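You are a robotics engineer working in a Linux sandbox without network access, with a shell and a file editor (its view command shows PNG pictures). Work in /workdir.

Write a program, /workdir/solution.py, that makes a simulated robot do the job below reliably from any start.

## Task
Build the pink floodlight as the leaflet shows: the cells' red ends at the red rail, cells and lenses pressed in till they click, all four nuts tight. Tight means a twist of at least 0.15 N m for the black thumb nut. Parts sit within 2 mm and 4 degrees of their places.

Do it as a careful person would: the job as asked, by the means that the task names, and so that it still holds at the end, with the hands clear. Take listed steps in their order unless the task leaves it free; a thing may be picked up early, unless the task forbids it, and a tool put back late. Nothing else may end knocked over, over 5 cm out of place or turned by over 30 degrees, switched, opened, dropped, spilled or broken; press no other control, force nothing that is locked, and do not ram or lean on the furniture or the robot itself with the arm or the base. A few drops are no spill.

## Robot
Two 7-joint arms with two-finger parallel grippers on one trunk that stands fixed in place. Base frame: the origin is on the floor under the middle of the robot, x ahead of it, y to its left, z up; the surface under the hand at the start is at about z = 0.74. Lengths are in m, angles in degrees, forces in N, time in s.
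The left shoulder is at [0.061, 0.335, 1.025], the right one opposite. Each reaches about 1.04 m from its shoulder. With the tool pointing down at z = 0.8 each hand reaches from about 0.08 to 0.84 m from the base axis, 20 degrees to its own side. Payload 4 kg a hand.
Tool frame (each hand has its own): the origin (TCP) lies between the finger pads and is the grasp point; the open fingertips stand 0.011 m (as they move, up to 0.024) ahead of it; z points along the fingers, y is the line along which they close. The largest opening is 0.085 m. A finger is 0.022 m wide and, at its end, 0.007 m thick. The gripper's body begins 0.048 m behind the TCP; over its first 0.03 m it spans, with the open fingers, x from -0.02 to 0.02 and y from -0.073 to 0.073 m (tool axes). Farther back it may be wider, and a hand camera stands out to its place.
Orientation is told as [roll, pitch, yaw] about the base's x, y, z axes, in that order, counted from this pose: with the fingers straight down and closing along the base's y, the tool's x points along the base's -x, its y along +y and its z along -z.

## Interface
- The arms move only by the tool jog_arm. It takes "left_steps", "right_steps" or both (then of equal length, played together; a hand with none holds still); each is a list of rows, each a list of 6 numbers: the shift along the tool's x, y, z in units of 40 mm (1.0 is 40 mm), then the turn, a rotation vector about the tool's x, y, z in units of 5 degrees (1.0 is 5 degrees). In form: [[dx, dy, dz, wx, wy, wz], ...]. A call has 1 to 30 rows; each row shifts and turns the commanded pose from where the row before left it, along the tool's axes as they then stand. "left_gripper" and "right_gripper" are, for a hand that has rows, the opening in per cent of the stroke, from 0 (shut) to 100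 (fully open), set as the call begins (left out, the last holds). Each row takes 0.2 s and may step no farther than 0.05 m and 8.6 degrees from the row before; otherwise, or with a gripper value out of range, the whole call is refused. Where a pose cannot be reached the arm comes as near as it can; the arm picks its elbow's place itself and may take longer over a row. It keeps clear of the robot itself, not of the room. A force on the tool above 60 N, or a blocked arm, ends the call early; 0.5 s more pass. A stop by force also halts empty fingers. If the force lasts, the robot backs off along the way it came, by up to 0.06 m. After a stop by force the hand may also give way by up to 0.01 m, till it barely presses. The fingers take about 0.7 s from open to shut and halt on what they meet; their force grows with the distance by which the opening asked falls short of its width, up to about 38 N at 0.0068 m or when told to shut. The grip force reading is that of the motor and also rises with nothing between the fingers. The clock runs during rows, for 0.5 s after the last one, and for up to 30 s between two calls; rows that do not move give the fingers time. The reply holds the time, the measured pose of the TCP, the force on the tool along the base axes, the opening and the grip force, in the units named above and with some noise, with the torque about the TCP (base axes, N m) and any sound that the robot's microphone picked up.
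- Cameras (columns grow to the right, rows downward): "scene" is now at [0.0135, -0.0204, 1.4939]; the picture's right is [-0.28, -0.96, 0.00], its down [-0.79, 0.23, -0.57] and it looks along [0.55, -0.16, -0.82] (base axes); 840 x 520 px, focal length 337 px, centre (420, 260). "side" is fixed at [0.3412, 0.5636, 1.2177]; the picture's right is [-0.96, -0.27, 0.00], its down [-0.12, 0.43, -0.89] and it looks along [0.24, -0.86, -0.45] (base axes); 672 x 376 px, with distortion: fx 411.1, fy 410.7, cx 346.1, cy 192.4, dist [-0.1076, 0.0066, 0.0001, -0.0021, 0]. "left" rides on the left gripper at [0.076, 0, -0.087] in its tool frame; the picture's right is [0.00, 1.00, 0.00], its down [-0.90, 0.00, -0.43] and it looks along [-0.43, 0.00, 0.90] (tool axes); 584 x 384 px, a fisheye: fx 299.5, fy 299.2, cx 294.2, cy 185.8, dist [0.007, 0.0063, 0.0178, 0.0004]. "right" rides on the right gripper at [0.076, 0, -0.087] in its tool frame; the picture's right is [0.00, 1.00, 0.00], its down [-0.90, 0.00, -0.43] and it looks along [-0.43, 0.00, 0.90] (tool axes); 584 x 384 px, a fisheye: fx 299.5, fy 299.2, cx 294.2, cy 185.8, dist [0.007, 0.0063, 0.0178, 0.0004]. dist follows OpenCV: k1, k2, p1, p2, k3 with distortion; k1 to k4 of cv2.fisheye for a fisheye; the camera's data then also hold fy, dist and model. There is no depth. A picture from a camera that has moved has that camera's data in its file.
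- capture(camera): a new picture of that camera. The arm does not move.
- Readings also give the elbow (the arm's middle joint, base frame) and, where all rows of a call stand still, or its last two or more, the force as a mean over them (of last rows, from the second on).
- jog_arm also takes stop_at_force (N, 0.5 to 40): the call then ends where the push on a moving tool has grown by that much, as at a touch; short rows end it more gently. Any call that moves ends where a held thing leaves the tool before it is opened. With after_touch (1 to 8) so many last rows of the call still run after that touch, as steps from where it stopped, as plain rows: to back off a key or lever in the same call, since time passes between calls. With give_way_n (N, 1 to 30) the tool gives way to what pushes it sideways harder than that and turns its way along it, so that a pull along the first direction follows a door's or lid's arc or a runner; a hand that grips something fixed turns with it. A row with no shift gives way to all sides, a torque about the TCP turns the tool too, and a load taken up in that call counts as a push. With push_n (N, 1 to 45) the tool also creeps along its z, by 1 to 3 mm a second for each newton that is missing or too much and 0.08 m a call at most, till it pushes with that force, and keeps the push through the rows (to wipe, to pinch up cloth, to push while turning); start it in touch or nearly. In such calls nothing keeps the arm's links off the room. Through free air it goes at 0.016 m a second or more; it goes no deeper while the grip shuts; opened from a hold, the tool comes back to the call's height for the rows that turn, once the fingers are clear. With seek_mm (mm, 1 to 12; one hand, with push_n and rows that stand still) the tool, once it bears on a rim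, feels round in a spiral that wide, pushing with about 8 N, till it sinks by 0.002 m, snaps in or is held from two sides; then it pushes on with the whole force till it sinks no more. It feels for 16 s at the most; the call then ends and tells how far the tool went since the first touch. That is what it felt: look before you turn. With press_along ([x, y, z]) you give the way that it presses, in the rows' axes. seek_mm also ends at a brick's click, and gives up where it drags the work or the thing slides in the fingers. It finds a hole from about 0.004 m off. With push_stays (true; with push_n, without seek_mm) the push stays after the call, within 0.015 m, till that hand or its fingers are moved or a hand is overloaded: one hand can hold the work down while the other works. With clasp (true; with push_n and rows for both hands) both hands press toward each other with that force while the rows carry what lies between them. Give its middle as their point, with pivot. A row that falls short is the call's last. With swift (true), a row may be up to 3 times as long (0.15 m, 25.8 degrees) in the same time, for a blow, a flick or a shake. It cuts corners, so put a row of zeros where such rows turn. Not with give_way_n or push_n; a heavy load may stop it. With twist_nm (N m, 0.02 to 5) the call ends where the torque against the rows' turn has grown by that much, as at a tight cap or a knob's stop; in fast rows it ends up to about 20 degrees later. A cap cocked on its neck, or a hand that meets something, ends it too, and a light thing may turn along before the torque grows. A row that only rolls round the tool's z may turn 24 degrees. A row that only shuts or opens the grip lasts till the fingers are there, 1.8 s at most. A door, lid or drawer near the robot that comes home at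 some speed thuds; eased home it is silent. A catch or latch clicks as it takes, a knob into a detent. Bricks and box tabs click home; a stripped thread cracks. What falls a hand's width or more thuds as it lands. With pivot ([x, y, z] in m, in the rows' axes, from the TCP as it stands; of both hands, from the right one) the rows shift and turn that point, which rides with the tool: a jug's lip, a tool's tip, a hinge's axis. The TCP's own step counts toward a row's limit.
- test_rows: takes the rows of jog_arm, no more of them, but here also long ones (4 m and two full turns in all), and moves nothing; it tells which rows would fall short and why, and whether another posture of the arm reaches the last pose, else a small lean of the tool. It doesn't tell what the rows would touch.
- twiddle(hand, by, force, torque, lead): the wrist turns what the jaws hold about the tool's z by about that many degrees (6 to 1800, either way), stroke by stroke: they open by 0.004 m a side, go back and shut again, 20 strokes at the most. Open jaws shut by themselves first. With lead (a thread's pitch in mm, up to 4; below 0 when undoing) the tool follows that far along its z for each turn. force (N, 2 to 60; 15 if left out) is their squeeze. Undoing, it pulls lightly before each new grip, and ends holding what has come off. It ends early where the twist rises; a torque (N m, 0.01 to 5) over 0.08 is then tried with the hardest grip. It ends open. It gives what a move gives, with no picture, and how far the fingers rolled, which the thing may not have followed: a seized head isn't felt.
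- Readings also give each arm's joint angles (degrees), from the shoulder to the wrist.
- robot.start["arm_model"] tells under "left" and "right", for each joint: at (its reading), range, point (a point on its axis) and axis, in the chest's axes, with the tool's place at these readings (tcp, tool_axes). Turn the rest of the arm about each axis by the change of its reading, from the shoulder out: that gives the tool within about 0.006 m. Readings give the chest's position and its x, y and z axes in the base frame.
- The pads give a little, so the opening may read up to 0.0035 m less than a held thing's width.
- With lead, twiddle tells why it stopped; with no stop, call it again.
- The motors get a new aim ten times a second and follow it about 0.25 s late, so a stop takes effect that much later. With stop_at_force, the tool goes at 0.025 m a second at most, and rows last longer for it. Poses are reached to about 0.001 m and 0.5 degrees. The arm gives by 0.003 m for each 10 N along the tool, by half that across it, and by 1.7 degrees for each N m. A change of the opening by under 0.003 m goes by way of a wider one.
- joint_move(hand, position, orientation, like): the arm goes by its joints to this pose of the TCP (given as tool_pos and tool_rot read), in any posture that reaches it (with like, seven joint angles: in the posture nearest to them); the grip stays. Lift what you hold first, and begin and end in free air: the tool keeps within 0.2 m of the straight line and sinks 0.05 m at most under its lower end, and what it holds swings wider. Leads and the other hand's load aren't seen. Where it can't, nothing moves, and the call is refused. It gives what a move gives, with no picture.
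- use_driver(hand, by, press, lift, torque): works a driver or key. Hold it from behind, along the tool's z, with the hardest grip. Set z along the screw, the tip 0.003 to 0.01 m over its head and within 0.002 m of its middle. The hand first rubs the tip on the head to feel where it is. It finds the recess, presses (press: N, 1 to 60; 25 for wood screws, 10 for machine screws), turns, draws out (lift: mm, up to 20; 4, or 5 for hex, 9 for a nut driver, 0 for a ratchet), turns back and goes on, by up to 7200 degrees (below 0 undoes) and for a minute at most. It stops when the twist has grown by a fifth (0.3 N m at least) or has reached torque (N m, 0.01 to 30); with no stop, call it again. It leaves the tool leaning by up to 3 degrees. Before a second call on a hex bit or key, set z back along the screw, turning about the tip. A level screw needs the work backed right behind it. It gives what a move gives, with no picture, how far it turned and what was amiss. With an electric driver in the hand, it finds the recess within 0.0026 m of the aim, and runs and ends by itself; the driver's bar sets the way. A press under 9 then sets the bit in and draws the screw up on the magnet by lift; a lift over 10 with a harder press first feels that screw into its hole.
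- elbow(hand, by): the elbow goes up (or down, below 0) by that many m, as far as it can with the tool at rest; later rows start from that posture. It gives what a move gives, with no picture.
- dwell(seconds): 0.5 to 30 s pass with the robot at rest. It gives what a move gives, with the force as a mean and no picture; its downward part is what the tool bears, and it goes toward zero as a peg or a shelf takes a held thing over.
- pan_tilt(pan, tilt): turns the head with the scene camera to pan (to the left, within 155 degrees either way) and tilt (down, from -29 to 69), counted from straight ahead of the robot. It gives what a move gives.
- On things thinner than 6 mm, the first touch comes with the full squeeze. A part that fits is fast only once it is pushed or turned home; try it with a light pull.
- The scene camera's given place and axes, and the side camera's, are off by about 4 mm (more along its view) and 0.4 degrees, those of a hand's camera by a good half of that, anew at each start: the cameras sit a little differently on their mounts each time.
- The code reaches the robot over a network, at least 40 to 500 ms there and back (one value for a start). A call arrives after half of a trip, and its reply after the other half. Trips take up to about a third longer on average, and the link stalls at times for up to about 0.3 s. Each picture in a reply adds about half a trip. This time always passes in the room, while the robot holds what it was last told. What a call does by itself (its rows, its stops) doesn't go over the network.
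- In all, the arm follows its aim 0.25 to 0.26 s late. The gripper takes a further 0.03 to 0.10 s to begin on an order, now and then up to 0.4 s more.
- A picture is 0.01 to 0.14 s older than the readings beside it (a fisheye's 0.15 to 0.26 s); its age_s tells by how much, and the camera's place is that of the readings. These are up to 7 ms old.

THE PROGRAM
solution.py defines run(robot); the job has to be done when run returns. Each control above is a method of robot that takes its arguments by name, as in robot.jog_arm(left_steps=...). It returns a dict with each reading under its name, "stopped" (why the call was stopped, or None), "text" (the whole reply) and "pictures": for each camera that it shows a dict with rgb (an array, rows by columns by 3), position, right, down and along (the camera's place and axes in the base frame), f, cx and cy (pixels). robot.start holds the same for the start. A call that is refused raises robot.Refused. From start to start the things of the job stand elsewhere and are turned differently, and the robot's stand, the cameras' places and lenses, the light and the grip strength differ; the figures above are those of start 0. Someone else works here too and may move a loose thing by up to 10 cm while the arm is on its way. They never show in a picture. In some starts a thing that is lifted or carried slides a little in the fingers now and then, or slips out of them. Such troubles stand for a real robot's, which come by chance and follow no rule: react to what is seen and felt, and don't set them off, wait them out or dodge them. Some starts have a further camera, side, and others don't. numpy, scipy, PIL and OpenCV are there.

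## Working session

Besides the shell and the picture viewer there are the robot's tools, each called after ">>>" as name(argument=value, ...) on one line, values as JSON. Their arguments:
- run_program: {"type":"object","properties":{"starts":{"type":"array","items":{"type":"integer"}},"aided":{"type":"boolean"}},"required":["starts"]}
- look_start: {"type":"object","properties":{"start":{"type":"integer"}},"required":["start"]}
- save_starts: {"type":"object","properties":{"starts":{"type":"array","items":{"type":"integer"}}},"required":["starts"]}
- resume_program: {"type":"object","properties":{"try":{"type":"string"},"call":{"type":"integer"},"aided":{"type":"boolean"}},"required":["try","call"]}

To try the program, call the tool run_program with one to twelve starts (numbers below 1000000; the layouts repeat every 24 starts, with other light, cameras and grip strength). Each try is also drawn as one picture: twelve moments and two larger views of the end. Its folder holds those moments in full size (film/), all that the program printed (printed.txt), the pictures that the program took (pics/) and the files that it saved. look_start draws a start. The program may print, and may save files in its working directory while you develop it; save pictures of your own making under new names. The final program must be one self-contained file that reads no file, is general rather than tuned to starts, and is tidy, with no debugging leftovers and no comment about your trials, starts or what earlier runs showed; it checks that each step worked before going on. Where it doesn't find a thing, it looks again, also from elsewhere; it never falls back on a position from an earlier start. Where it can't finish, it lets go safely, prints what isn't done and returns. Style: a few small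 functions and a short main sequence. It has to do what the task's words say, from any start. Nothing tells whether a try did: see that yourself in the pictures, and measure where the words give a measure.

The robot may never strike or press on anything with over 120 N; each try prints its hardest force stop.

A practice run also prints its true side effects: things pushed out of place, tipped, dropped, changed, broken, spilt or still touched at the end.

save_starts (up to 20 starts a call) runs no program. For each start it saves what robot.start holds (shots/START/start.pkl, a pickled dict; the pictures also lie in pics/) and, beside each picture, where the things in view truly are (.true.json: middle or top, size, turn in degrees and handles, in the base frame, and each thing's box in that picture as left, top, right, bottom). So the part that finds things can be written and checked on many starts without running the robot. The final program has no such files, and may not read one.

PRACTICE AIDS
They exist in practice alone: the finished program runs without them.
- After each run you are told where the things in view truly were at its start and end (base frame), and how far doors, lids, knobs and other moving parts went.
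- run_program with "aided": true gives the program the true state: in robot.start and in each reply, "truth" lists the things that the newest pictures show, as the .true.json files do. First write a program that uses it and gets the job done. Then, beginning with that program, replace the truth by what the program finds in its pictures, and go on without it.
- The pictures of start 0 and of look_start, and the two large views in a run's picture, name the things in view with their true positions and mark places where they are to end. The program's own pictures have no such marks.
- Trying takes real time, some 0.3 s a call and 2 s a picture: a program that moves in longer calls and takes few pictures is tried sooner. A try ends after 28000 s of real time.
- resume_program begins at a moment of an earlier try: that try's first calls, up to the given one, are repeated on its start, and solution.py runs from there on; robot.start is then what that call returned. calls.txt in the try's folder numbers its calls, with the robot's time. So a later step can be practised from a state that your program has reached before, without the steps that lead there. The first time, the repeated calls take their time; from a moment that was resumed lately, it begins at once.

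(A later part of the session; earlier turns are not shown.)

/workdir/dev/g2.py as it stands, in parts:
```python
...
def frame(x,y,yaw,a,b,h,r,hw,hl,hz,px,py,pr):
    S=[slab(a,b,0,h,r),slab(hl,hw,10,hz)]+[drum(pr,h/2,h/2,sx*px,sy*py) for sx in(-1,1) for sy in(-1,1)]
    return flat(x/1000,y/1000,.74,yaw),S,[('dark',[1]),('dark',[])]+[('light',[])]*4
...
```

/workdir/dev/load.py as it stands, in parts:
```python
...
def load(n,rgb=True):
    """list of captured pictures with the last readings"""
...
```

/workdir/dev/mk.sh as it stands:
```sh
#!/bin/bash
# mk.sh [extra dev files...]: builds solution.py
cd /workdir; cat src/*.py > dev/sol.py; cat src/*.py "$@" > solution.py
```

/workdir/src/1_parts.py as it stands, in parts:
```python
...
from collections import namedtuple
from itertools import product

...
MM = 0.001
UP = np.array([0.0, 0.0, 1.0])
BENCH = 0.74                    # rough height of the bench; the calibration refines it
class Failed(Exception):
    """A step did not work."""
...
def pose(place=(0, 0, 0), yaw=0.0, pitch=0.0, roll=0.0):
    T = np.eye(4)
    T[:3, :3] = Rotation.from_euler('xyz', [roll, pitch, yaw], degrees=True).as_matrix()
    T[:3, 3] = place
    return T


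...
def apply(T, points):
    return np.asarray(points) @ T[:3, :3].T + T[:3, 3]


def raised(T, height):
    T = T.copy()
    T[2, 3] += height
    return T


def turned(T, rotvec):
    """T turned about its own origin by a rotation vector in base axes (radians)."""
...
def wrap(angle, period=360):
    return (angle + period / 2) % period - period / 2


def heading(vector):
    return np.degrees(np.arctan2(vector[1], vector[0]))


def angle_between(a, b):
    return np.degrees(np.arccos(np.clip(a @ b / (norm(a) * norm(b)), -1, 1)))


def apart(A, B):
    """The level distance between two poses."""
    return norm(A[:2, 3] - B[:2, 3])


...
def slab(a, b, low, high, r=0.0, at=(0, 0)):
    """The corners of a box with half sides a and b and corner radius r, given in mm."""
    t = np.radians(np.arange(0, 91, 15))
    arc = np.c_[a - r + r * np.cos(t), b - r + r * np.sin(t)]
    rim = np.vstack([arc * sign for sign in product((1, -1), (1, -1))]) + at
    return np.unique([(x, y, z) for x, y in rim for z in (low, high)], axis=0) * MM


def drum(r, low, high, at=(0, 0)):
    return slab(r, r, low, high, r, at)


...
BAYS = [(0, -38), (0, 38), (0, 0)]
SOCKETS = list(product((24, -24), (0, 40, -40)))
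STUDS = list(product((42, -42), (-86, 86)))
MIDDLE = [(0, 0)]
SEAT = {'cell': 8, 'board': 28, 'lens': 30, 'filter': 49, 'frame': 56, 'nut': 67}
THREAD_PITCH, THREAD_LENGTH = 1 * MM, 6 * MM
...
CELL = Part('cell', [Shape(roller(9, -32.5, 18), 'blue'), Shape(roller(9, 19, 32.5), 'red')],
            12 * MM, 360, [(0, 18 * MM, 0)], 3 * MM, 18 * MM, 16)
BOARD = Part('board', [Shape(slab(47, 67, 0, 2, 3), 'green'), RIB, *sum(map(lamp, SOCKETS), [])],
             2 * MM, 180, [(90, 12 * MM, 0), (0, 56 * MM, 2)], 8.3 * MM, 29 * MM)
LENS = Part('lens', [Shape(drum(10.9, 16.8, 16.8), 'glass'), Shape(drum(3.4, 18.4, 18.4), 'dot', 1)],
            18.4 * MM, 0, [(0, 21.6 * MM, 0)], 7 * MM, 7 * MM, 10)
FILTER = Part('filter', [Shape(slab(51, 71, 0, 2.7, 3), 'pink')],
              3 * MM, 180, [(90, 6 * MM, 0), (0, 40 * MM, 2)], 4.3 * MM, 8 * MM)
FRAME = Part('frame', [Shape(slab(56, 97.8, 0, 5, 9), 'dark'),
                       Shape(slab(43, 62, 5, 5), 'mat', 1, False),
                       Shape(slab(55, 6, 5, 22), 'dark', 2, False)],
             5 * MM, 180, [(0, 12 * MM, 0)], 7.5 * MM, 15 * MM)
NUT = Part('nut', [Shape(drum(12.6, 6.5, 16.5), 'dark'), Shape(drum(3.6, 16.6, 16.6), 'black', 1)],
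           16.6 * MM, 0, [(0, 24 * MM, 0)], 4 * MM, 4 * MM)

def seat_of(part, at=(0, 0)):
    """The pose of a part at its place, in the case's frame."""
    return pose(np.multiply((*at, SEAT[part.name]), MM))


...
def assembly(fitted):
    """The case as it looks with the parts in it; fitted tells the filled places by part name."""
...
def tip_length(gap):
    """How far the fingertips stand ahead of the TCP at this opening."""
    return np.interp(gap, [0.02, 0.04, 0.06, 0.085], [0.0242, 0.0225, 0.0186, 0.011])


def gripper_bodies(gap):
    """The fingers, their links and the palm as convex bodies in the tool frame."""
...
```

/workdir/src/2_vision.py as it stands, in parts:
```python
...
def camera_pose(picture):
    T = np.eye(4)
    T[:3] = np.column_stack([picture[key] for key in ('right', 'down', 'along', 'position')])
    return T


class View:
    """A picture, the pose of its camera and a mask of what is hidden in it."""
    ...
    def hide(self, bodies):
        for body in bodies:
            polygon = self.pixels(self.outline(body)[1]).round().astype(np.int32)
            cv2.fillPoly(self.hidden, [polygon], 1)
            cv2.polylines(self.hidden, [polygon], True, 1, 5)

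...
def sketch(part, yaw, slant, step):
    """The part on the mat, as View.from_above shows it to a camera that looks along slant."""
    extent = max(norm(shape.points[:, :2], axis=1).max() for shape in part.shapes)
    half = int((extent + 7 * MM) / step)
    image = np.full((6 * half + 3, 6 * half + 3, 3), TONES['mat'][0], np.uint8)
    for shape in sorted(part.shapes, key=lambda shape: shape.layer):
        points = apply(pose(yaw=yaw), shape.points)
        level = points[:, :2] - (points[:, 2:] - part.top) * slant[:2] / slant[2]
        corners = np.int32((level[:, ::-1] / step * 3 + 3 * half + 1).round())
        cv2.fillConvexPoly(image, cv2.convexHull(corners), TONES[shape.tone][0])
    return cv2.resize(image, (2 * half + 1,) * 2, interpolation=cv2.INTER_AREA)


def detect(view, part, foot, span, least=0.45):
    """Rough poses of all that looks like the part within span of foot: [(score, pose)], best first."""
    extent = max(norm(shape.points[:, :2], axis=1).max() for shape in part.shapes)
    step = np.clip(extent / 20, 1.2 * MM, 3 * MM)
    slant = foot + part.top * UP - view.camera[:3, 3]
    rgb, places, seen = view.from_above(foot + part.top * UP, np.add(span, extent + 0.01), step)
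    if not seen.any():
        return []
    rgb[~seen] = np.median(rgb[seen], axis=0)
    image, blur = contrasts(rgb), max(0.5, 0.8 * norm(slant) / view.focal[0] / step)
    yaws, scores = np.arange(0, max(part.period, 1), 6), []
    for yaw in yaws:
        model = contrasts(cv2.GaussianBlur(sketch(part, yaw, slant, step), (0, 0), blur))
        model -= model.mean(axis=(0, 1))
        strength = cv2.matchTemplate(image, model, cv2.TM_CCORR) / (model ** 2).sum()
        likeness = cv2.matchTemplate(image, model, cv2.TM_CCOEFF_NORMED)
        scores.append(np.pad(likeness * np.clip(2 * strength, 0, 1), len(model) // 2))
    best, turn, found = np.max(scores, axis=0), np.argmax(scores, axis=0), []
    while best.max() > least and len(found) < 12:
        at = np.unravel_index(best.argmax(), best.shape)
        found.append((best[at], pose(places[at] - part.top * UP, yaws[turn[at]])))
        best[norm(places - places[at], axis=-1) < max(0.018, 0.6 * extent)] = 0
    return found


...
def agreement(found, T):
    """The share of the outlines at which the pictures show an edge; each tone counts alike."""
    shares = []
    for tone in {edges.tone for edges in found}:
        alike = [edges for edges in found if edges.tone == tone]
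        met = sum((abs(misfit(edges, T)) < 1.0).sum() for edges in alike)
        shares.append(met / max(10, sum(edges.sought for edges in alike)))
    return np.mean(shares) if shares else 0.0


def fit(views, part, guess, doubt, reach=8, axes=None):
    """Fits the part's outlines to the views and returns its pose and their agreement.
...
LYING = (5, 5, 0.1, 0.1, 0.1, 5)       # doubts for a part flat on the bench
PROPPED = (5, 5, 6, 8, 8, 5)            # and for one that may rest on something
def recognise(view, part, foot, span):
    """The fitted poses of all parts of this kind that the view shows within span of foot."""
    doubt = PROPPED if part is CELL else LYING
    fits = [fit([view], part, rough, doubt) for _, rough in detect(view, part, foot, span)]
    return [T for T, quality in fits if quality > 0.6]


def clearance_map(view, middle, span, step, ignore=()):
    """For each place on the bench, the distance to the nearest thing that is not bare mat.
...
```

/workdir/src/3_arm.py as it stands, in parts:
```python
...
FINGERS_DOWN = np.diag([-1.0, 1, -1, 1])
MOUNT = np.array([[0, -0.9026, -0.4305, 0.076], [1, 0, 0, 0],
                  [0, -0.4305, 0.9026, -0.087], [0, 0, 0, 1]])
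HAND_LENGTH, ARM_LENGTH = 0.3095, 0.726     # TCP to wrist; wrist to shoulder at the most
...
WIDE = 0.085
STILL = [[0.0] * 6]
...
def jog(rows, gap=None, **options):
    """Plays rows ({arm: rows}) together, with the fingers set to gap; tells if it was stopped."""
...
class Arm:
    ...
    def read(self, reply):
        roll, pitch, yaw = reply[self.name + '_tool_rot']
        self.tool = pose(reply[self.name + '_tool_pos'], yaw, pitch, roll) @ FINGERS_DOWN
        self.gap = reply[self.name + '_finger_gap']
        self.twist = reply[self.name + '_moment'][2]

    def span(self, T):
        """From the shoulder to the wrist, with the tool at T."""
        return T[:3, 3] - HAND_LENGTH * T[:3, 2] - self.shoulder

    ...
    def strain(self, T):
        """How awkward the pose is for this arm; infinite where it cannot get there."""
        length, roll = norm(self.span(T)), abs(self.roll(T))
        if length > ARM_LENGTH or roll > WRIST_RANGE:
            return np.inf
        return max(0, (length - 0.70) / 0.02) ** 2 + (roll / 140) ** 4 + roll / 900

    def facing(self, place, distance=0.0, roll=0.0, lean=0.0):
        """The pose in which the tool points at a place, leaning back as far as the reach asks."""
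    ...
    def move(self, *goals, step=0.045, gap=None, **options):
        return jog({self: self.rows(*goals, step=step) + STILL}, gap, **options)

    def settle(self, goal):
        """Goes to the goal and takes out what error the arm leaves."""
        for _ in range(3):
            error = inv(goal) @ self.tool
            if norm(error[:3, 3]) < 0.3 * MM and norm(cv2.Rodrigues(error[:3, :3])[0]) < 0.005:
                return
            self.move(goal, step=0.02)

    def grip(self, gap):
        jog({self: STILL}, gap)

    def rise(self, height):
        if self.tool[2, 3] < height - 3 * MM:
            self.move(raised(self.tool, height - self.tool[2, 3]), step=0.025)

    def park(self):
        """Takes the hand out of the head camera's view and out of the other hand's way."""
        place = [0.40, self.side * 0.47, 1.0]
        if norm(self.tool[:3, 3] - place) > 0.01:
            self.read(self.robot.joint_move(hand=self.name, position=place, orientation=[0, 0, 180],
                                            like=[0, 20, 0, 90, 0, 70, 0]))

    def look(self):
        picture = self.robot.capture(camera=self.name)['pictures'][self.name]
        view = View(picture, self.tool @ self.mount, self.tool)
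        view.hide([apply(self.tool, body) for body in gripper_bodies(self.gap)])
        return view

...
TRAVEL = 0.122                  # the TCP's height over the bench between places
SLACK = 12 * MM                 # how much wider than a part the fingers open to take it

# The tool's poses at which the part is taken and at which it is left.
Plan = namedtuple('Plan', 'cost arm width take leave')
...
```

```bash
cd /workdir; python - <<'EOF'
s=open('/workdir/src/3_arm.py').read()
a=s.index("# The tool's poses at which")
s=s[:a]+'''# hold is the tool's pose in the part's frame; source and goal are poses of the part.
Plan = namedtuple('Plan', 'cost arm width hold source goal')


def alike(T, period):
    """The poses in which a part looks as it does at T."""
    return [T @ pose(yaw=yaw) for yaw in range(0, 360, period or 15)]


def grasps(part):
    """All ways to hold the part: (cost, width, tool pose in the part's frame)."""
    for (turn, width, cost), flip, lean in product(part.grips, (0, 180), range(-24, 31, 3)):
        sine, cosine = np.sin(np.radians(lean)), np.cos(np.radians(lean))
        back = tip_length(width) + (11 * abs(sine) - 5) * MM / cosine
        upright = pose((part.floor + 5 * MM) * UP, turn + flip) @ FINGERS_DOWN
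        yield cost + (lean / 10) ** 2, width, upright @ pose(pitch=lean) @ pose((0, 0, -back))


@lru_cache
def hand_points(gap):
    """Points spread over the gripper and its camera, in the tool frame."""
    bodies = gripper_bodies(gap) + [slab(24, 24, -115, -78, at=(80, 0))]
    pairs = np.vstack([(body[:, None] + body).reshape(-1, 3) / 2 for body in bodies])
    return np.unique(pairs.round(4), axis=0)


def crowding(points, case):
    """A cost that rises as the points come near the case."""
    local = abs(apply(inv(case), points)) / MM
    boxes = (local - (56, 76, 61), abs(local - (42, 86, 0)) - (9, 9, 70))
    distance = min(norm(np.maximum(box, 0), axis=1).min() for box in boxes)
    return max(0, 8 - distance) ** 2 / 2


def choose_grip(arms, part, source, goals, bench, hindrance=lambda tool, width: 0):
    """The easiest way to bring the part from source to one of the goals, or None."""
    def easiest(poses, extra=lambda tool, width: 0):
        tools = [T @ hold for T in poses]
        costs = [arm.strain(at_height(tool, bench + TRAVEL)) for tool in tools]
        costs = [c + extra(tool, width) if c < least else c for c, tool in zip(costs, tools)]
        return min(costs), poses[np.argmin(costs)]

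    best, least, sources = None, np.inf, alike(source, part.period)
    for (cost, width, hold), arm in product(sorted(grasps(part), key=lambda way: way[0]), arms):
        leaving, goal = easiest(goals)
        if cost + leaving < least:
            taking, start = easiest(sources, hindrance)
            if cost + leaving + taking < least:
                least = cost + leaving + taking
                best = Plan(least, arm, width, hold, start, goal)
    return best


'''
s=s.replace("raised(self.tool, height - self.tool[2, 3])","at_height(self.tool, height)")
open('/workdir/src/3_arm.py','w').write(s)
s=open('/workdir/src/1_parts.py').read()
s=s.replace("from itertools","from functools import lru_cache\nfrom itertools")
s=s.replace('''def raised(T, height):
    T = T.copy()
    T[2, 3] += height
    return T
''','''def raised(T, height):
    return pose(height * UP) @ T


def at_height(T, height):
    return raised(T, height - T[2, 3])
''')
open('/workdir/src/1_parts.py','w').write(s)
EOF
cat > src/4_job.py <<'EOF'
# ---------------------------------------------------------------- finding things

class Bench:
    """The two arms and what is known about the work."""

    def __init__(self, robot):
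        self.robot = robot
        self.arms = [Arm(robot, 'left'), Arm(robot, 'right')]
        self.height = BENCH
        self.middle = np.array([0.62, 0.0, BENCH])      # of the area in which the parts lie
        self.case = self.overview = None
        self.fitted = {name: [] for name in SEAT}
        self.tight = []

    def above(self, tool):
        return at_height(tool, self.height + TRAVEL)

    def foot(self, T):
        return at_height(T, self.height)[:3, 3]

    def use(self, arm):
        """Parks every hand but this one."""
        for other in self.arms:
            if other is not arm:
                other.rise(self.height + TRAVEL)
                other.park()
        return arm

    def survey(self):
        self.use(None)
        picture = self.robot.capture(camera='scene')['pictures']['scene']
        self.overview = View(picture, camera_pose(picture))
        return self.overview

    def peer(self, place, distance):
        """A view of a place from the nearer hand."""
        arm = self.use(min(self.arms, key=lambda arm: norm(place - arm.shoulder)))
        arm.move(arm.facing(place, distance), gap=WIDE)
        return arm.look()

    def sightings(self, part):
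        """Rough poses of the part: from the head first, then from the hands passing over the bench."""
        yield from detect(self.survey(), part, self.middle, (0.24, 0.5))
        for shift in product((0.12, -0.12, 0.36, -0.36), (-0.1, 0.1)):
            place = self.middle + (shift[1], shift[0], 0)
            yield from detect(self.peer(place, 0.22), part, place, 0.14)

    def track(self, view):
        """Measures the case anew; tells whether the view shows it about where it was."""
        T, quality = fit([view], assembly(self.fitted), self.case, (3, 3, 0.1, 0.1, 0.1, 2), 6)
        if quality > 0.5:
            self.case = pose(self.foot(T), heading(T[:3, 0]))
        return quality > 0.5

    def find_case(self):
        case = assembly(self.fitted)
        for _, rough in chain([(0, self.case)] * (self.case is not None), self.sightings(case)):
            for self.case in recognise(self.peer(self.foot(rough), 0.2), case, self.foot(rough), 0.05):
                if self.track(self.peer(self.foot(self.case), 0.15)):
                    return
        raise Failed('the case was not found')

    def calibrate(self):
        lenses = [T[:3, 3] for _, T in islice(self.sightings(LENS), 4)]
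        if not lenses:
            raise Failed('no lens was found')
        for arm, doubt in zip(self.arms, (1.0, 0.3)):
            place = np.append(np.median(lenses, axis=0)[:2], self.height)
            self.height = self.use(arm).calibrate(place, doubt)

    def free_places(self, radius, ignore=()):
        """Places with bare mat all round, those that both hands reach well first."""
        places, room = clearance_map(self.overview, self.middle, (0.2, 0.45), 3 * MM, ignore)
        places = places[::5, ::5][room[::5, ::5] > radius]
        return sorted(places, key=lambda place: max(norm(place - arm.shoulder) for arm in self.arms))


def examine(bench, plan, part):
    """Measures the part from two sides; returns its pose and the last view, or None."""
    arm, T, views = bench.use(plan.arm), plan.source, []
    for aside in (0.05, 0.0):
        tool = pose(T[:3, 3] - plan.source[:3, 3]) @ plan.source @ plan.hold
        arm.move(bench.above(pose(-aside * arm.span(tool) / norm(arm.span(tool))) @ tool), gap=WIDE)
        views.append(arm.look())
        found = recognise(views[-1], part, bench.foot(T), aside / 2 + 0.01)
        if not found:
            return None
        T = min(found, key=lambda other: apart(other, T))
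    T, quality = fit(views, part, T, PROPPED if part is CELL else LYING, 4)
    return (T, views[-1]) if quality > 0.6 else None


# ---------------------------------------------------------------- moving parts

def bodies(part, T):
    return [apply(T, shape.points) for shape in part.shapes]


def plan_move(bench, part, T, goals, view=None):
    """Plans the way to a goal or, where no grip serves both ends, to a better place on the mat."""
    if view is not None and not part.period:
        own = apply(T, drum(15, 0, 19))
        places, room = clearance_map(view, bench.foot(T), 0.06, 1.5 * MM, [own])

    def hindrance(tool, width):
        cost = crowding(apply(tool, hand_points(width + SLACK)), bench.case)
        if view is not None and not part.period:
            tips = apply(tool, slab(8, (width + SLACK) / 2 / MM + 4, 20, 20))
            cells = ((tips - places[0, 0])[:, :2] / (1.5 * MM)).astype(int)
            cost += max(0, 10 - room[tuple(cells.T)].min() / MM) ** 2 / 10
        return cost

    plan = choose_grip(bench.arms, part, T, goals, bench.height, hindrance)
    if plan and plan.cost < 7:
        return plan
    for place in bench.free_places(extent(part) + 0.012, [apply(T, outgrown(part))])[:12]:
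        stops = [S for S in alike(pose(place), 30) if angle_between(S[:3, 0], bench.case[:3, 0]) < 65]
        first = choose_grip(bench.arms, part, T, stops, bench.height, hindrance)
        second = first and choose_grip(bench.arms, part, first.goal, goals, bench.height)
        if second and (not plan or second.cost + 3 < plan.cost):
            return first
    return plan


def take(bench, plan, part):
    """Grips the part and returns its pose in the tool's frame."""
    arm, tool = bench.use(plan.arm), plan.source @ plan.hold
    arm.move(bench.above(tool), raised(tool, 0.02), gap=plan.width + SLACK)
    arm.settle(raised(tool, 0.02))
    arm.move(tool, step=4 * MM, stop_at_force=5)
    if arm.tool[2, 3] > tool[2, 3] + 4 * MM:
        raise Failed(f'a finger met something beside the {part.name}')
    held = inv(plan.hold)
    held[:3, 3] = (inv(arm.tool) @ plan.source)[:3, 3] * (1, 0, 1)
    arm.grip(0)
    if abs(arm.gap - plan.width) > 4 * MM:
        arm.grip(plan.width + SLACK)
        raise Failed(f'the fingers missed the {part.name}')
    return held


def fetch(bench, part, goals):
    """Finds a loose part of this kind and grips it; returns the plan and its pose in the hand."""
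    for _, rough in bench.sightings(part):
        if (abs((inv(bench.case) @ rough)[:2, 3]) < (0.06, 0.095)).all():
            continue
        plan = plan_move(bench, part, rough, goals)
        seen = plan and examine(bench, plan, part)
        plan = seen and plan_move(bench, part, seen[0], goals, seen[1])
        if plan:
            return plan, take(bench, plan, part)
    raise Failed(f'no {part.name} was found within reach')


def regard(bench, plan, part, held):
    """Looks at the part in the fingers and at the case; returns the part's pose in the hand."""
    arm = plan.arm
    if arm.gap < plan.width - 4 * MM:
        raise Failed(f'the {part.name} slipped out of the fingers')
    view, T = arm.look(), arm.tool @ held
    axes = pose(T[:3, 3] - arm.tool[:3, 3]) @ arm.tool
    T, quality = fit([view], part, T, (2, 0.3, 0.5, 0.3, 2, 0.5), 8, axes)
    view.hide([apply(T, outgrown(part, 1))])
    if not bench.track(view) and extent(part) < 0.05:
        raise Failed('the case is not where it was')
    return inv(arm.tool) @ T


def lower(arm, part, tool):
    """Lowers the part till it bears, clicks it in, and tells how far it stands over its seat."""
    arm.move(raised(tool, -5 * MM), step=2.5 * MM, stop_at_force=4)
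    if part.press and arm.tool[2, 3] < tool[2, 3] + part.entry / 2:
        arm.move(raised(tool, -20 * MM), step=2 * MM, stop_at_force=part.press)
    return arm.tool[2, 3] - tool[2, 3]


def insert(bench, plan, part, held):
    arm, seat = plan.arm, inv(bench.case) @ plan.goal
    arm.move(bench.above(arm.tool), bench.above(plan.goal @ inv(held)))
    held = regard(bench, plan, part, held)
    for dx, dy in ((0, 0), (0, 0), (0.8, 0), (-0.8, 0), (0, 0.8), (0, -0.8)):
        arm.move(raised(bench.case @ seat @ inv(held), part.entry + 3 * MM), step=0.025)
        held = regard(bench, plan, part, held)
        tool = bench.case @ pose((dx * MM, dy * MM, 0)) @ seat @ inv(held)
        arm.settle(raised(tool, part.entry + 3 * MM))
        if abs(lower(arm, part, tool)) < 1.7 * MM:
            return
    raise Failed(f'the {part.name} does not go into its place')


def let_go(bench, arm):
    arm.grip(arm.gap + 7 * MM)
    arm.rise(bench.height + TRAVEL + 0.02)


def set_down(bench, arm, tool):
    arm.move(bench.above(arm.tool), bench.above(tool), raised(tool, 0.025))
    arm.move(raised(tool, -3 * MM), step=4 * MM, stop_at_force=4)
    let_go(bench, arm)


def check_seated(bench, arm, part, at):
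    arm.grip(WIDE)
    view = arm.look()
    bench.fitted[part.name].append(at)
    bench.track(view)
    seat = bench.case @ seat_of(part, at)
    T, quality = fit([view], part, seat, LYING, 5)


def install(bench, part, at):
    """Brings one part to its place in the case."""
    for _ in range(5):
        plan = None
        try:
            goals = alike(bench.case @ seat_of(part, at), 180 if part is LENS else part.period)
            plan, held = fetch(bench, part, goals)
            if apart(plan.goal, goals[0]) > MM:
                set_down(bench, plan.arm, plan.goal @ inv(held))
                continue
            insert(bench, plan, part, held)
            let_go(bench, plan.arm)
            return check_seated(bench, plan.arm, part, at)
        except Failed as trouble:
            print(f'{trouble}; trying again')
            if plan and plan.arm.gap > plan.width - 4 * MM:
                set_down(bench, plan.arm, plan.source @ plan.hold)
            bench.use(None)
            bench.find_case()
    raise Failed(f'a {part.name} could not be fitted')


# ---------------------------------------------------------------- the nuts

STROKE = 315            # a multiple of 45 degrees, so that the fingers find the same flats again


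def stud_pose(case, at):
    return case @ seat_of(NUT, at)


def nearer_pose(bench):
    """The nearest pose of the case in which each hand stands upright over its two studs."""
    def fine(case):
        studs = [(bench.arms[at[1] < 0], stud_pose(case, at)) for at in STUDS]
        return all(norm(arm.span(bench.above(T @ FINGERS_DOWN))) < ARM_LENGTH - 0.012 for arm, T in studs)

    shifts = sorted(product(np.arange(0, -0.25, -0.01), (0, 0.02, -0.02), range(-20, 21, 5)),
                    key=lambda s: norm(s[:2]) + abs(s[2]) * MM)
    for dx, dy, yaw in shifts:
        case = pose((dx, dy, 0)) @ bench.case @ pose(yaw=yaw)
        if fine(case):
            return case
    raise Failed('the studs are out of reach')


def slide_case(bench, goal):
    """Slides the case over the mat by the bar of its frame."""
    for _ in range(3):
        if apart(bench.case, goal) < 5 * MM and angle_between(bench.case[:3, 0], goal[:3, 0]) < 3:
            return
        plan = choose_grip(bench.arms, FRAME, bench.case @ seat_of(FRAME), [goal @ seat_of(FRAME)], bench.height)
        held = take(bench, plan, FRAME._replace(period=360))
        plan.arm.move(plan.goal @ inv(held), step=5 * MM, stop_at_force=20)
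        bench.case = plan.arm.tool @ held @ inv(seat_of(FRAME))
        let_go(bench, plan.arm)
        plan.arm.grip(WIDE)
        if not bench.track(plan.arm.look()):
            bench.find_case()
    raise Failed('the case does not slide')


def spin(angle, lead=0.0, step=22.5):
    """Rows that roll the tool and follow a thread."""
    count = int(np.ceil(abs(angle) / step))
    return [[0.0, 0.0, angle / 360 * lead / count / 0.04, 0.0, 0.0, angle / count / 5]] * count


def grip_nuts(bench, studs):
    """Sets the open hands round their nuts ({arm: stud}), with the wrists wound back."""
    for arm, at in studs.items():
        place = stud_pose(bench.case, at)[:3, 3]
        arm.move(arm.facing(place, 0.06, 157.5), gap=WIDE)
        bench.track(arm.look())
    for arm, at in studs.items():
        tool = arm.facing(stud_pose(bench.case, at)[:3, 3], 0.029, 157.5)
        arm.move(raised(tool, 0.016), gap=0.036)
        arm.settle(raised(tool, 0.016))
        if arm.move(tool, step=4 * MM, stop_at_force=5):
            raise Failed('a finger met a nut')
        arm.settle(tool)


def screw_down(bench, studs):
    arms = list(studs)
    grip_nuts(bench, studs)
    for _ in range(9):
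        if jog({arm: STILL * 3 + spin(STROKE, THREAD_PITCH) + STILL for arm in arms}, 0.0205, twist_nm=0.1):
            break
        jog({arm: STILL * 3 + spin(-STROKE) for arm in arms}, 0.034)


def run(robot):
    bench = Bench(robot)
    bench.calibrate()
    bench.find_case()
    bench.middle = bench.case[:3, 3] - (0.09, 0, 0)
    for part, places in ((CELL, BAYS), (BOARD, MIDDLE), (LENS, SOCKETS), (FILTER, MIDDLE),
                         (FRAME, MIDDLE), (NUT, STUDS)):
        for at in places:
            install(bench, part, at)
    bench.use(None)
EOF
python - <<'EOF'
s=open('/workdir/src/1_parts.py').read()
s=s.replace('''def seat_of(''','''def extent(part):
    return max(norm(shape.points[:, :2], axis=1).max() for shape in part.shapes)


def outgrown(part, margin=8):
    """A convex body that holds the whole part, with a margin in mm."""
    a, b, top = abs(np.vstack([shape.points for shape in part.shapes])).max(axis=0) / MM
    return slab(a + margin, b + margin, 0, top, margin if part.period else a + margin)


def seat_of(''')
open('/workdir/src/1_parts.py','w').write(s)
s=open('/workdir/src/2_vision.py').read()
s=s.replace("    extent = max(norm(shape.points[:, :2], axis=1).max() for shape in part.shapes)\n    half = int((extent +","    half = int((extent(part) +")
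s=s.replace("    extent = max(norm(shape.points[:, :2], axis=1).max() for shape in part.shapes)\n    step = np.clip(extent / 20","    size = extent(part)\n    step = np.clip(size / 20").replace("extent + 0.01","size + 0.01").replace("0.6 * extent)","0.6 * size)")
open('/workdir/src/2_vision.py','w').write(s)
EOF
cat > dev/rec.py <<'EOF'


# ---- dev wrapper
import pickle as _pickle, time as _time, sys as _sys, traceback as _tb
_T = []
def _say(*a): _T.append('%3d ' % (len(_REC.log) - 1) + ' '.join(str(x) for x in a))
def _show(T): return '%.1f %.1f %.1f |' % tuple(T[:3, 3] * 1000) + ' %.1f %.1f %.1f' % tuple(Rotation.from_matrix(T[:3, :3]).as_euler('xyz', degrees=True))
_NAMES = {'case': 'floodlight case', 'board': 'lamp board', 'filter': 'pink filter', 'frame': 'front frame', 'cell': 'lithium cell', 'lens': 'lamp lens', 'nut': 'black thumb nut'}
def _true(part, T):
    l = [t for t in getattr(_REC, 'truth_', []) if t['name'] == _NAMES[part.name]]
    if not l: return ''
    t = min(l, key=lambda t: norm(T[:3, 3] - t['centre']))
    return 'TRUE %d %d %d y%d t%d' % (*np.round(np.array(t['centre'][:2] + t['foot_top_z'][:1]) * 1000), wrap(t['yaw'] + 90), t['tilt'])
class Recorder:
    truth_ = []
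    def __init__(s, robot):
        s._r = robot; s.start = robot.start; s.Refused = robot.Refused; s.log = []; s.t0 = _time.time(); s.states = {}; s.bench = None
        s._add('start', {}, robot.start)
    def _add(s, name, kw, r):
        d = dict(r); d['pictures'] = {c: {k: v for k, v in p.items() if k != 'rgb'} for c, p in r.get('pictures', {}).items()}
        d['real'] = _time.time() - s.t0
        s.log.append((name, dict(kw), d))
        if r.get('truth'): s.truth_ = r['truth']
        b = s.bench
        if b: s.states[len(s.log) - 1] = _pickle.dumps(dict(height=b.height, middle=b.middle, case=b.case, fitted=b.fitted, tight=b.tight, mounts=[a.mount for a in b.arms]))
        if name == 'jog_arm':
            extra = [l[:150] for l in r['text'].split('\n') if not l.startswith(('left_', 'right_', 'time', 'chest', 'head')) and 'joints allow' not in l and 'changed by' not in l and l.strip()]
            if extra or r['stopped'] or 'twist_nm' in kw or 'stop_at_force' in kw:
                for n in ('left', 'right'):
                    if n + '_steps' in kw: _say('    jog', n[0], 't', r['time'], {k: v for k, v in kw.items() if 'steps' not in k and 'gripper' not in k}, r[n + '_tool_pos'], r[n + '_tool_rot'], 'F', r[n + '_ft_force'], 'M', r[n + '_moment'][2], 'g', r[n + '_finger_gap'], 'STOP' if r['stopped'] else '', *extra)
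    def __getattr__(s, name):
        def call(**kw):
            r = getattr(s._r, name)(**kw); s._add(name, kw, r); return r
        return call
def _after(owner, name, note):
    f = owner[name] if isinstance(owner, dict) else getattr(owner, name)
    def g(*a, **k):
        r = f(*a, **k); note(r, _sys._getframe(1).f_code.co_name, *a, **k); return r
    owner.__setitem__(name, g) if isinstance(owner, dict) else setattr(owner, name, g)
_FITS = []
def _fit(r, who, views, part, guess, *a, **k):
    _FITS.append((len(_REC.log) - 1, who, tuple(part._replace(shapes=[tuple(s) for s in part.shapes])), guess, r))
    if who in ('recognise', '<listcomp>'): return
    _say('  fit', who, part.name, _show(r[0]), 'q %.2f' % r[1], 'd', ((r[0] - guess)[:3, 3] * 1000).round(1), _true(part, r[0]))
_after(globals(), 'fit', _fit)
_after(globals(), 'take', lambda r, who, bench, plan, part: _say('TAKE', part.name, plan.arm.name, 'cost %.1f' % plan.cost, 'gap', plan.arm.gap, 'real %d' % (_time.time() - _REC.t0)))
_after(globals(), 'lower', lambda r, who, *a: _say('  lower %.1f' % (r * 1000)))
_after(Arm, 'calibrate', lambda r, who, arm, *a: _say('CAL', arm.name, '%.4f' % r, _show(inv(MOUNT) @ arm.mount)))
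_after(Bench, '__init__', lambda r, who, b, *a: setattr(_REC, 'bench', b))
_print = print
def print(*a): _say('PRINT', *a); _print(len(_REC.log) - 1, *a)
def _restore(robot, run_dir, call):
    b = Bench(robot); st = _pickle.loads(_pickle.load(open(f'/workdir/{run_dir}/states.pkl', 'rb'))[call])
    for a, m in zip(b.arms, st.pop('mounts')): a.mount = m
    b.__dict__.update(st); return b
_run = run
def run(robot):
    global _REC
    _REC = Recorder(robot)
    try: _run(_REC)
    except Exception: print(_tb.format_exc()[-700:])
    finally:
        _pickle.dump(_REC.log, open('log.pkl', 'wb')); _pickle.dump(_REC.states, open('states.pkl', 'wb')); _pickle.dump(_FITS, open('fits.pkl', 'wb')); open('trace.txt', 'w').write('\n'.join(_T) + '\n')
        _print('real', round(_time.time() - _REC.t0), 'cpu', round(_time.process_time()))
EOF
cat > dev/x1.py <<'EOF'


def run(robot):
    bench = Bench(robot)
    bench.calibrate()
    bench.find_case()
    bench.middle = bench.case[:3, 3] - (0.09, 0, 0)
    install(bench, CELL, BAYS[0])
    bench.use(None)
EOF
dev/mk.sh dev/x1.py dev/rec.py; python -c "import solution"
```

```text
(no output)
```

>>> run_program(starts=[1], aided=true)

```text
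start 1: the program ran to its end; ended at 0 s after 0 calls; force stops 0; side effects: none; picture: runs/011_start1/film.png
truly, at the start (base frame, m): floodlight case middle [0.683, -0.052, 0.775], turned -90.0 degrees; lamp board middle [0.573, -0.309, 0.748], turned -83.0 degrees; pink filter middle [0.723, -0.277, 0.746], turned -90.0 degrees; front frame middle [0.701, 0.166, 0.751], turned -87.0 degrees; lithium cell middle [0.579, 0.334, 0.749], turned -139.0 degrees; lithium cell middle [0.495, 0.228, 0.749], turned 46.0 degrees; lithium cell middle [0.58, 0.147, 0.759], turned -102.0 degrees; lamp lens middle [0.453, 0.07, 0.749], turned -96.0 degrees; lamp lens middle [0.503, 0.034, 0.749], turned -70.0 degrees; lamp lens middle [0.48, -0.131, 0.749], turned 78.0 degrees; lamp lens middle [0.538, 0.072, 0.749], turned -168.0 degrees; lamp lens middle [0.513, -0.021, 0.749], turned -85.0 degrees; lamp lens middle [0.567, 0.025, 0.749], turned -72.0 degrees; black thumb nut middle [0.504, -0.087, 0.748], turned -86.0 degrees; black thumb nut middle [0.458, -0.063, 0.748], turned 45.0 degrees; black thumb nut middle [0.551, -0.1, 0.748], turned -90.0 degrees
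truly, at the end (base frame, m): floodlight case middle [0.683, -0.052, 0.775], turned -90.0 degrees; lamp board middle [0.573, -0.309, 0.748], turned -83.0 degrees; pink filter middle [0.723, -0.277, 0.746], turned -90.0 degrees; front frame middle [0.701, 0.166, 0.751], turned -87.0 degrees; lithium cell middle [0.579, 0.334, 0.749], turned -139.0 degrees; lithium cell middle [0.495, 0.228, 0.749], turned 46.0 degrees; lithium cell middle [0.58, 0.147, 0.759], turned -102.0 degrees; lamp lens middle [0.453, 0.07, 0.749], turned -96.0 degrees; lamp lens middle [0.503, 0.034, 0.749], turned -70.0 degrees; lamp lens middle [0.48, -0.131, 0.749], turned 78.0 degrees; lamp lens middle [0.538, 0.072, 0.749], turned -168.0 degrees; lamp lens middle [0.513, -0.021, 0.749], turned -85.0 degrees; lamp lens middle [0.567, 0.025, 0.749], turned -72.0 degrees; black thumb nut middle [0.504, -0.087, 0.748], turned -86.0 degrees; black thumb nut middle [0.458, -0.063, 0.748], turned 45.0 degrees; black thumb nut middle [0.551, -0.1, 0.748], turned -90.0 degrees
0 Traceback (most recent call last):
  File "solution.py", line 1015, in run
    try: _run(_REC)
         ~~~~^^^^^^
  File "solution.py", line 951, in run
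    bench.calibrate()
    ~~~~~~~~~~~~~~~^^
  File "solution.py", line 698, in calibrate
    lenses = [T[:3, 3] for _, T in islice(self.sightings(LENS), 4)]
                                   ^^^^^^
NameError: name 'islice' is not defined. Did you mean: 'slice'?

real 0 cpu 1
```

```bash
cd /workdir; sed -i 's/from itertools import product/from itertools import chain, islice, product/' src/1_parts.py; dev/mk.sh dev/x1.py dev/rec.py; wc -l src/*.py
cat > dev/lint.py <<'EOF'
import ast,sys,builtins,symtable
src=open(sys.argv[1] if len(sys.argv)>1 else 'solution.py').read()
top=symtable.symtable(src,'s','exec'); known={s.get_name() for s in top.get_symbols() if s.is_assigned() or s.is_imported() or s.is_namespace()}|set(dir(builtins))|{'_REC'}
used=set()
def walk(t):
    for s in t.get_symbols():
        if s.is_referenced() and (s.is_global() or t is top):
            used.add(s.get_name())
            if s.get_name() not in known: print('undefined',s.get_name(),'in',t.get_name())
    for c in t.get_children(): walk(c)
walk(top); print('unused',[s.get_name() for s in top.get_symbols() if s.get_name() not in used])
EOF
python dev/lint.py
```

```text
  210 src/1_parts.py
  217 src/2_vision.py
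  207 src/3_arm.py
  312 src/4_job.py
  946 total
unused ['THREAD_LENGTH', 'bodies', 'nearer_pose', 'slide_case', 'screw_down', '_restore']
```

>>> run_program(starts=[1,3], aided=true)

```text
start 1: the program ran to its end; ended at 156 s after 79 calls; force stops 0; side effects: none; picture: runs/012_start1/film.png
truly, at the start (base frame, m): floodlight case middle [0.683, -0.052, 0.775], turned -90.0 degrees; lamp board middle [0.573, -0.309, 0.748], turned -83.0 degrees; pink filter middle [0.723, -0.277, 0.746], turned -90.0 degrees; front frame middle [0.701, 0.166, 0.751], turned -87.0 degrees; lithium cell middle [0.579, 0.334, 0.749], turned -139.0 degrees; lithium cell middle [0.495, 0.228, 0.749], turned 46.0 degrees; lithium cell middle [0.58, 0.147, 0.759], turned -102.0 degrees; lamp lens middle [0.453, 0.07, 0.749], turned -96.0 degrees; lamp lens middle [0.503, 0.034, 0.749], turned -70.0 degrees; lamp lens middle [0.48, -0.131, 0.749], turned 78.0 degrees; lamp lens middle [0.538, 0.072, 0.749], turned -168.0 degrees; lamp lens middle [0.513, -0.021, 0.749], turned -85.0 degrees; lamp lens middle [0.567, 0.025, 0.749], turned -72.0 degrees; black thumb nut middle [0.504, -0.087, 0.748], turned -86.0 degrees; black thumb nut middle [0.458, -0.063, 0.748], turned 45.0 degrees; black thumb nut middle [0.551, -0.1, 0.748], turned -90.0 degrees
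truly, at the end (base frame, m): floodlight case middle [0.686, -0.054, 0.775], turned -90.0 degrees; lamp board middle [0.573, -0.309, 0.748], turned -83.0 degrees; pink filter middle [0.723, -0.277, 0.746], turned -90.0 degrees; front frame middle [0.701, 0.166, 0.751], turned -87.0 degrees; lithium cell middle [0.579, 0.334, 0.749], turned -139.0 degrees; lithium cell middle [0.686, -0.092, 0.757], turned -90.0 degrees; lithium cell middle [0.58, 0.147, 0.759], turned -102.0 degrees; lamp lens middle [0.453, 0.07, 0.749], turned -96.0 degrees; lamp lens middle [0.503, 0.034, 0.749], turned -70.0 degrees; lamp lens middle [0.48, -0.131, 0.749], turned 78.0 degrees; lamp lens middle [0.538, 0.072, 0.749], turned -168.0 degrees; lamp lens middle [0.513, -0.021, 0.749], turned -85.0 degrees; lamp lens middle [0.567, 0.025, 0.749], turned -72.0 degrees; black thumb nut middle [0.504, -0.087, 0.748], turned -86.0 degrees; black thumb nut middle [0.458, -0.063, 0.748], turned 45.0 degrees; black thumb nut middle [0.551, -0.1, 0.748], turned -90.0 degrees
48 the cell slipped out of the fingers; trying again
real 192 cpu 15

start 3: the program ran to its end; ended at 216 s after 131 calls; force stops 0; side effects: none; picture: runs/012_start3/film.png
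truly, at the start (base frame, m): floodlight case middle [0.719, -0.158, 0.775], turned -90.0 degrees; lamp board middle [0.572, -0.446, 0.748], turned 99.0 degrees; pink filter middle [0.769, -0.39, 0.746], turned 142.0 degrees; front frame middle [0.759, 0.067, 0.751], turned -90.0 degrees; lithium cell middle [0.517, 0.168, 0.749], turned 174.0 degrees; lithium cell middle [0.622, 0.149, 0.759], turned 110.0 degrees; lithium cell middle [0.606, 0.054, 0.755], turned 164.0 degrees; lamp lens middle [0.502, -0.203, 0.749], turned 40.0 degrees; lamp lens middle [0.51, -0.05, 0.749], turned 83.0 degrees; lamp lens middle [0.549, 0.006, 0.749], turned -73.0 degrees; lamp lens middle [0.625, -0.022, 0.749], turned -57.0 degrees; lamp lens middle [0.589, -0.062, 0.749], turned -61.0 degrees; lamp lens middle [0.55, -0.147, 0.749], turned -53.0 degrees; black thumb nut middle [0.55, -0.271, 0.748], turned -151.0 degrees; black thumb nut middle [0.515, -0.337, 0.748], turned 97.0 degrees; black thumb nut middle [0.585, -0.217, 0.748], turned -99.0 degrees
truly, at the end (base frame, m): floodlight case middle [0.729, -0.174, 0.775], turned -88.0 degrees; lamp board middle [0.572, -0.446, 0.748], turned 99.0 degrees; pink filter middle [0.769, -0.39, 0.746], turned 142.0 degrees; front frame middle [0.759, 0.067, 0.751], turned -90.0 degrees; lithium cell middle [0.517, 0.169, 0.749], turned 174.0 degrees; lithium cell middle [0.622, 0.149, 0.759], turned 110.0 degrees; lithium cell middle [0.73, -0.212, 0.757], turned -89.0 degrees; lamp lens middle [0.502, -0.203, 0.749], turned 40.0 degrees; lamp lens middle [0.51, -0.05, 0.749], turned 83.0 degrees; lamp lens middle [0.549, 0.006, 0.749], turned -73.0 degrees; lamp lens middle [0.625, -0.022, 0.749], turned -57.0 degrees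; lamp lens middle [0.589, -0.062, 0.749], turned -61.0 degrees; lamp lens middle [0.55, -0.147, 0.749], turned -53.0 degrees; black thumb nut middle [0.55, -0.271, 0.748], turned -151.0 degrees; black thumb nut middle [0.515, -0.337, 0.748], turned 97.0 degrees; black thumb nut middle [0.585, -0.217, 0.748], turned -99.0 degrees
63 the case is not where it was; trying again
real 301 cpu 16
```

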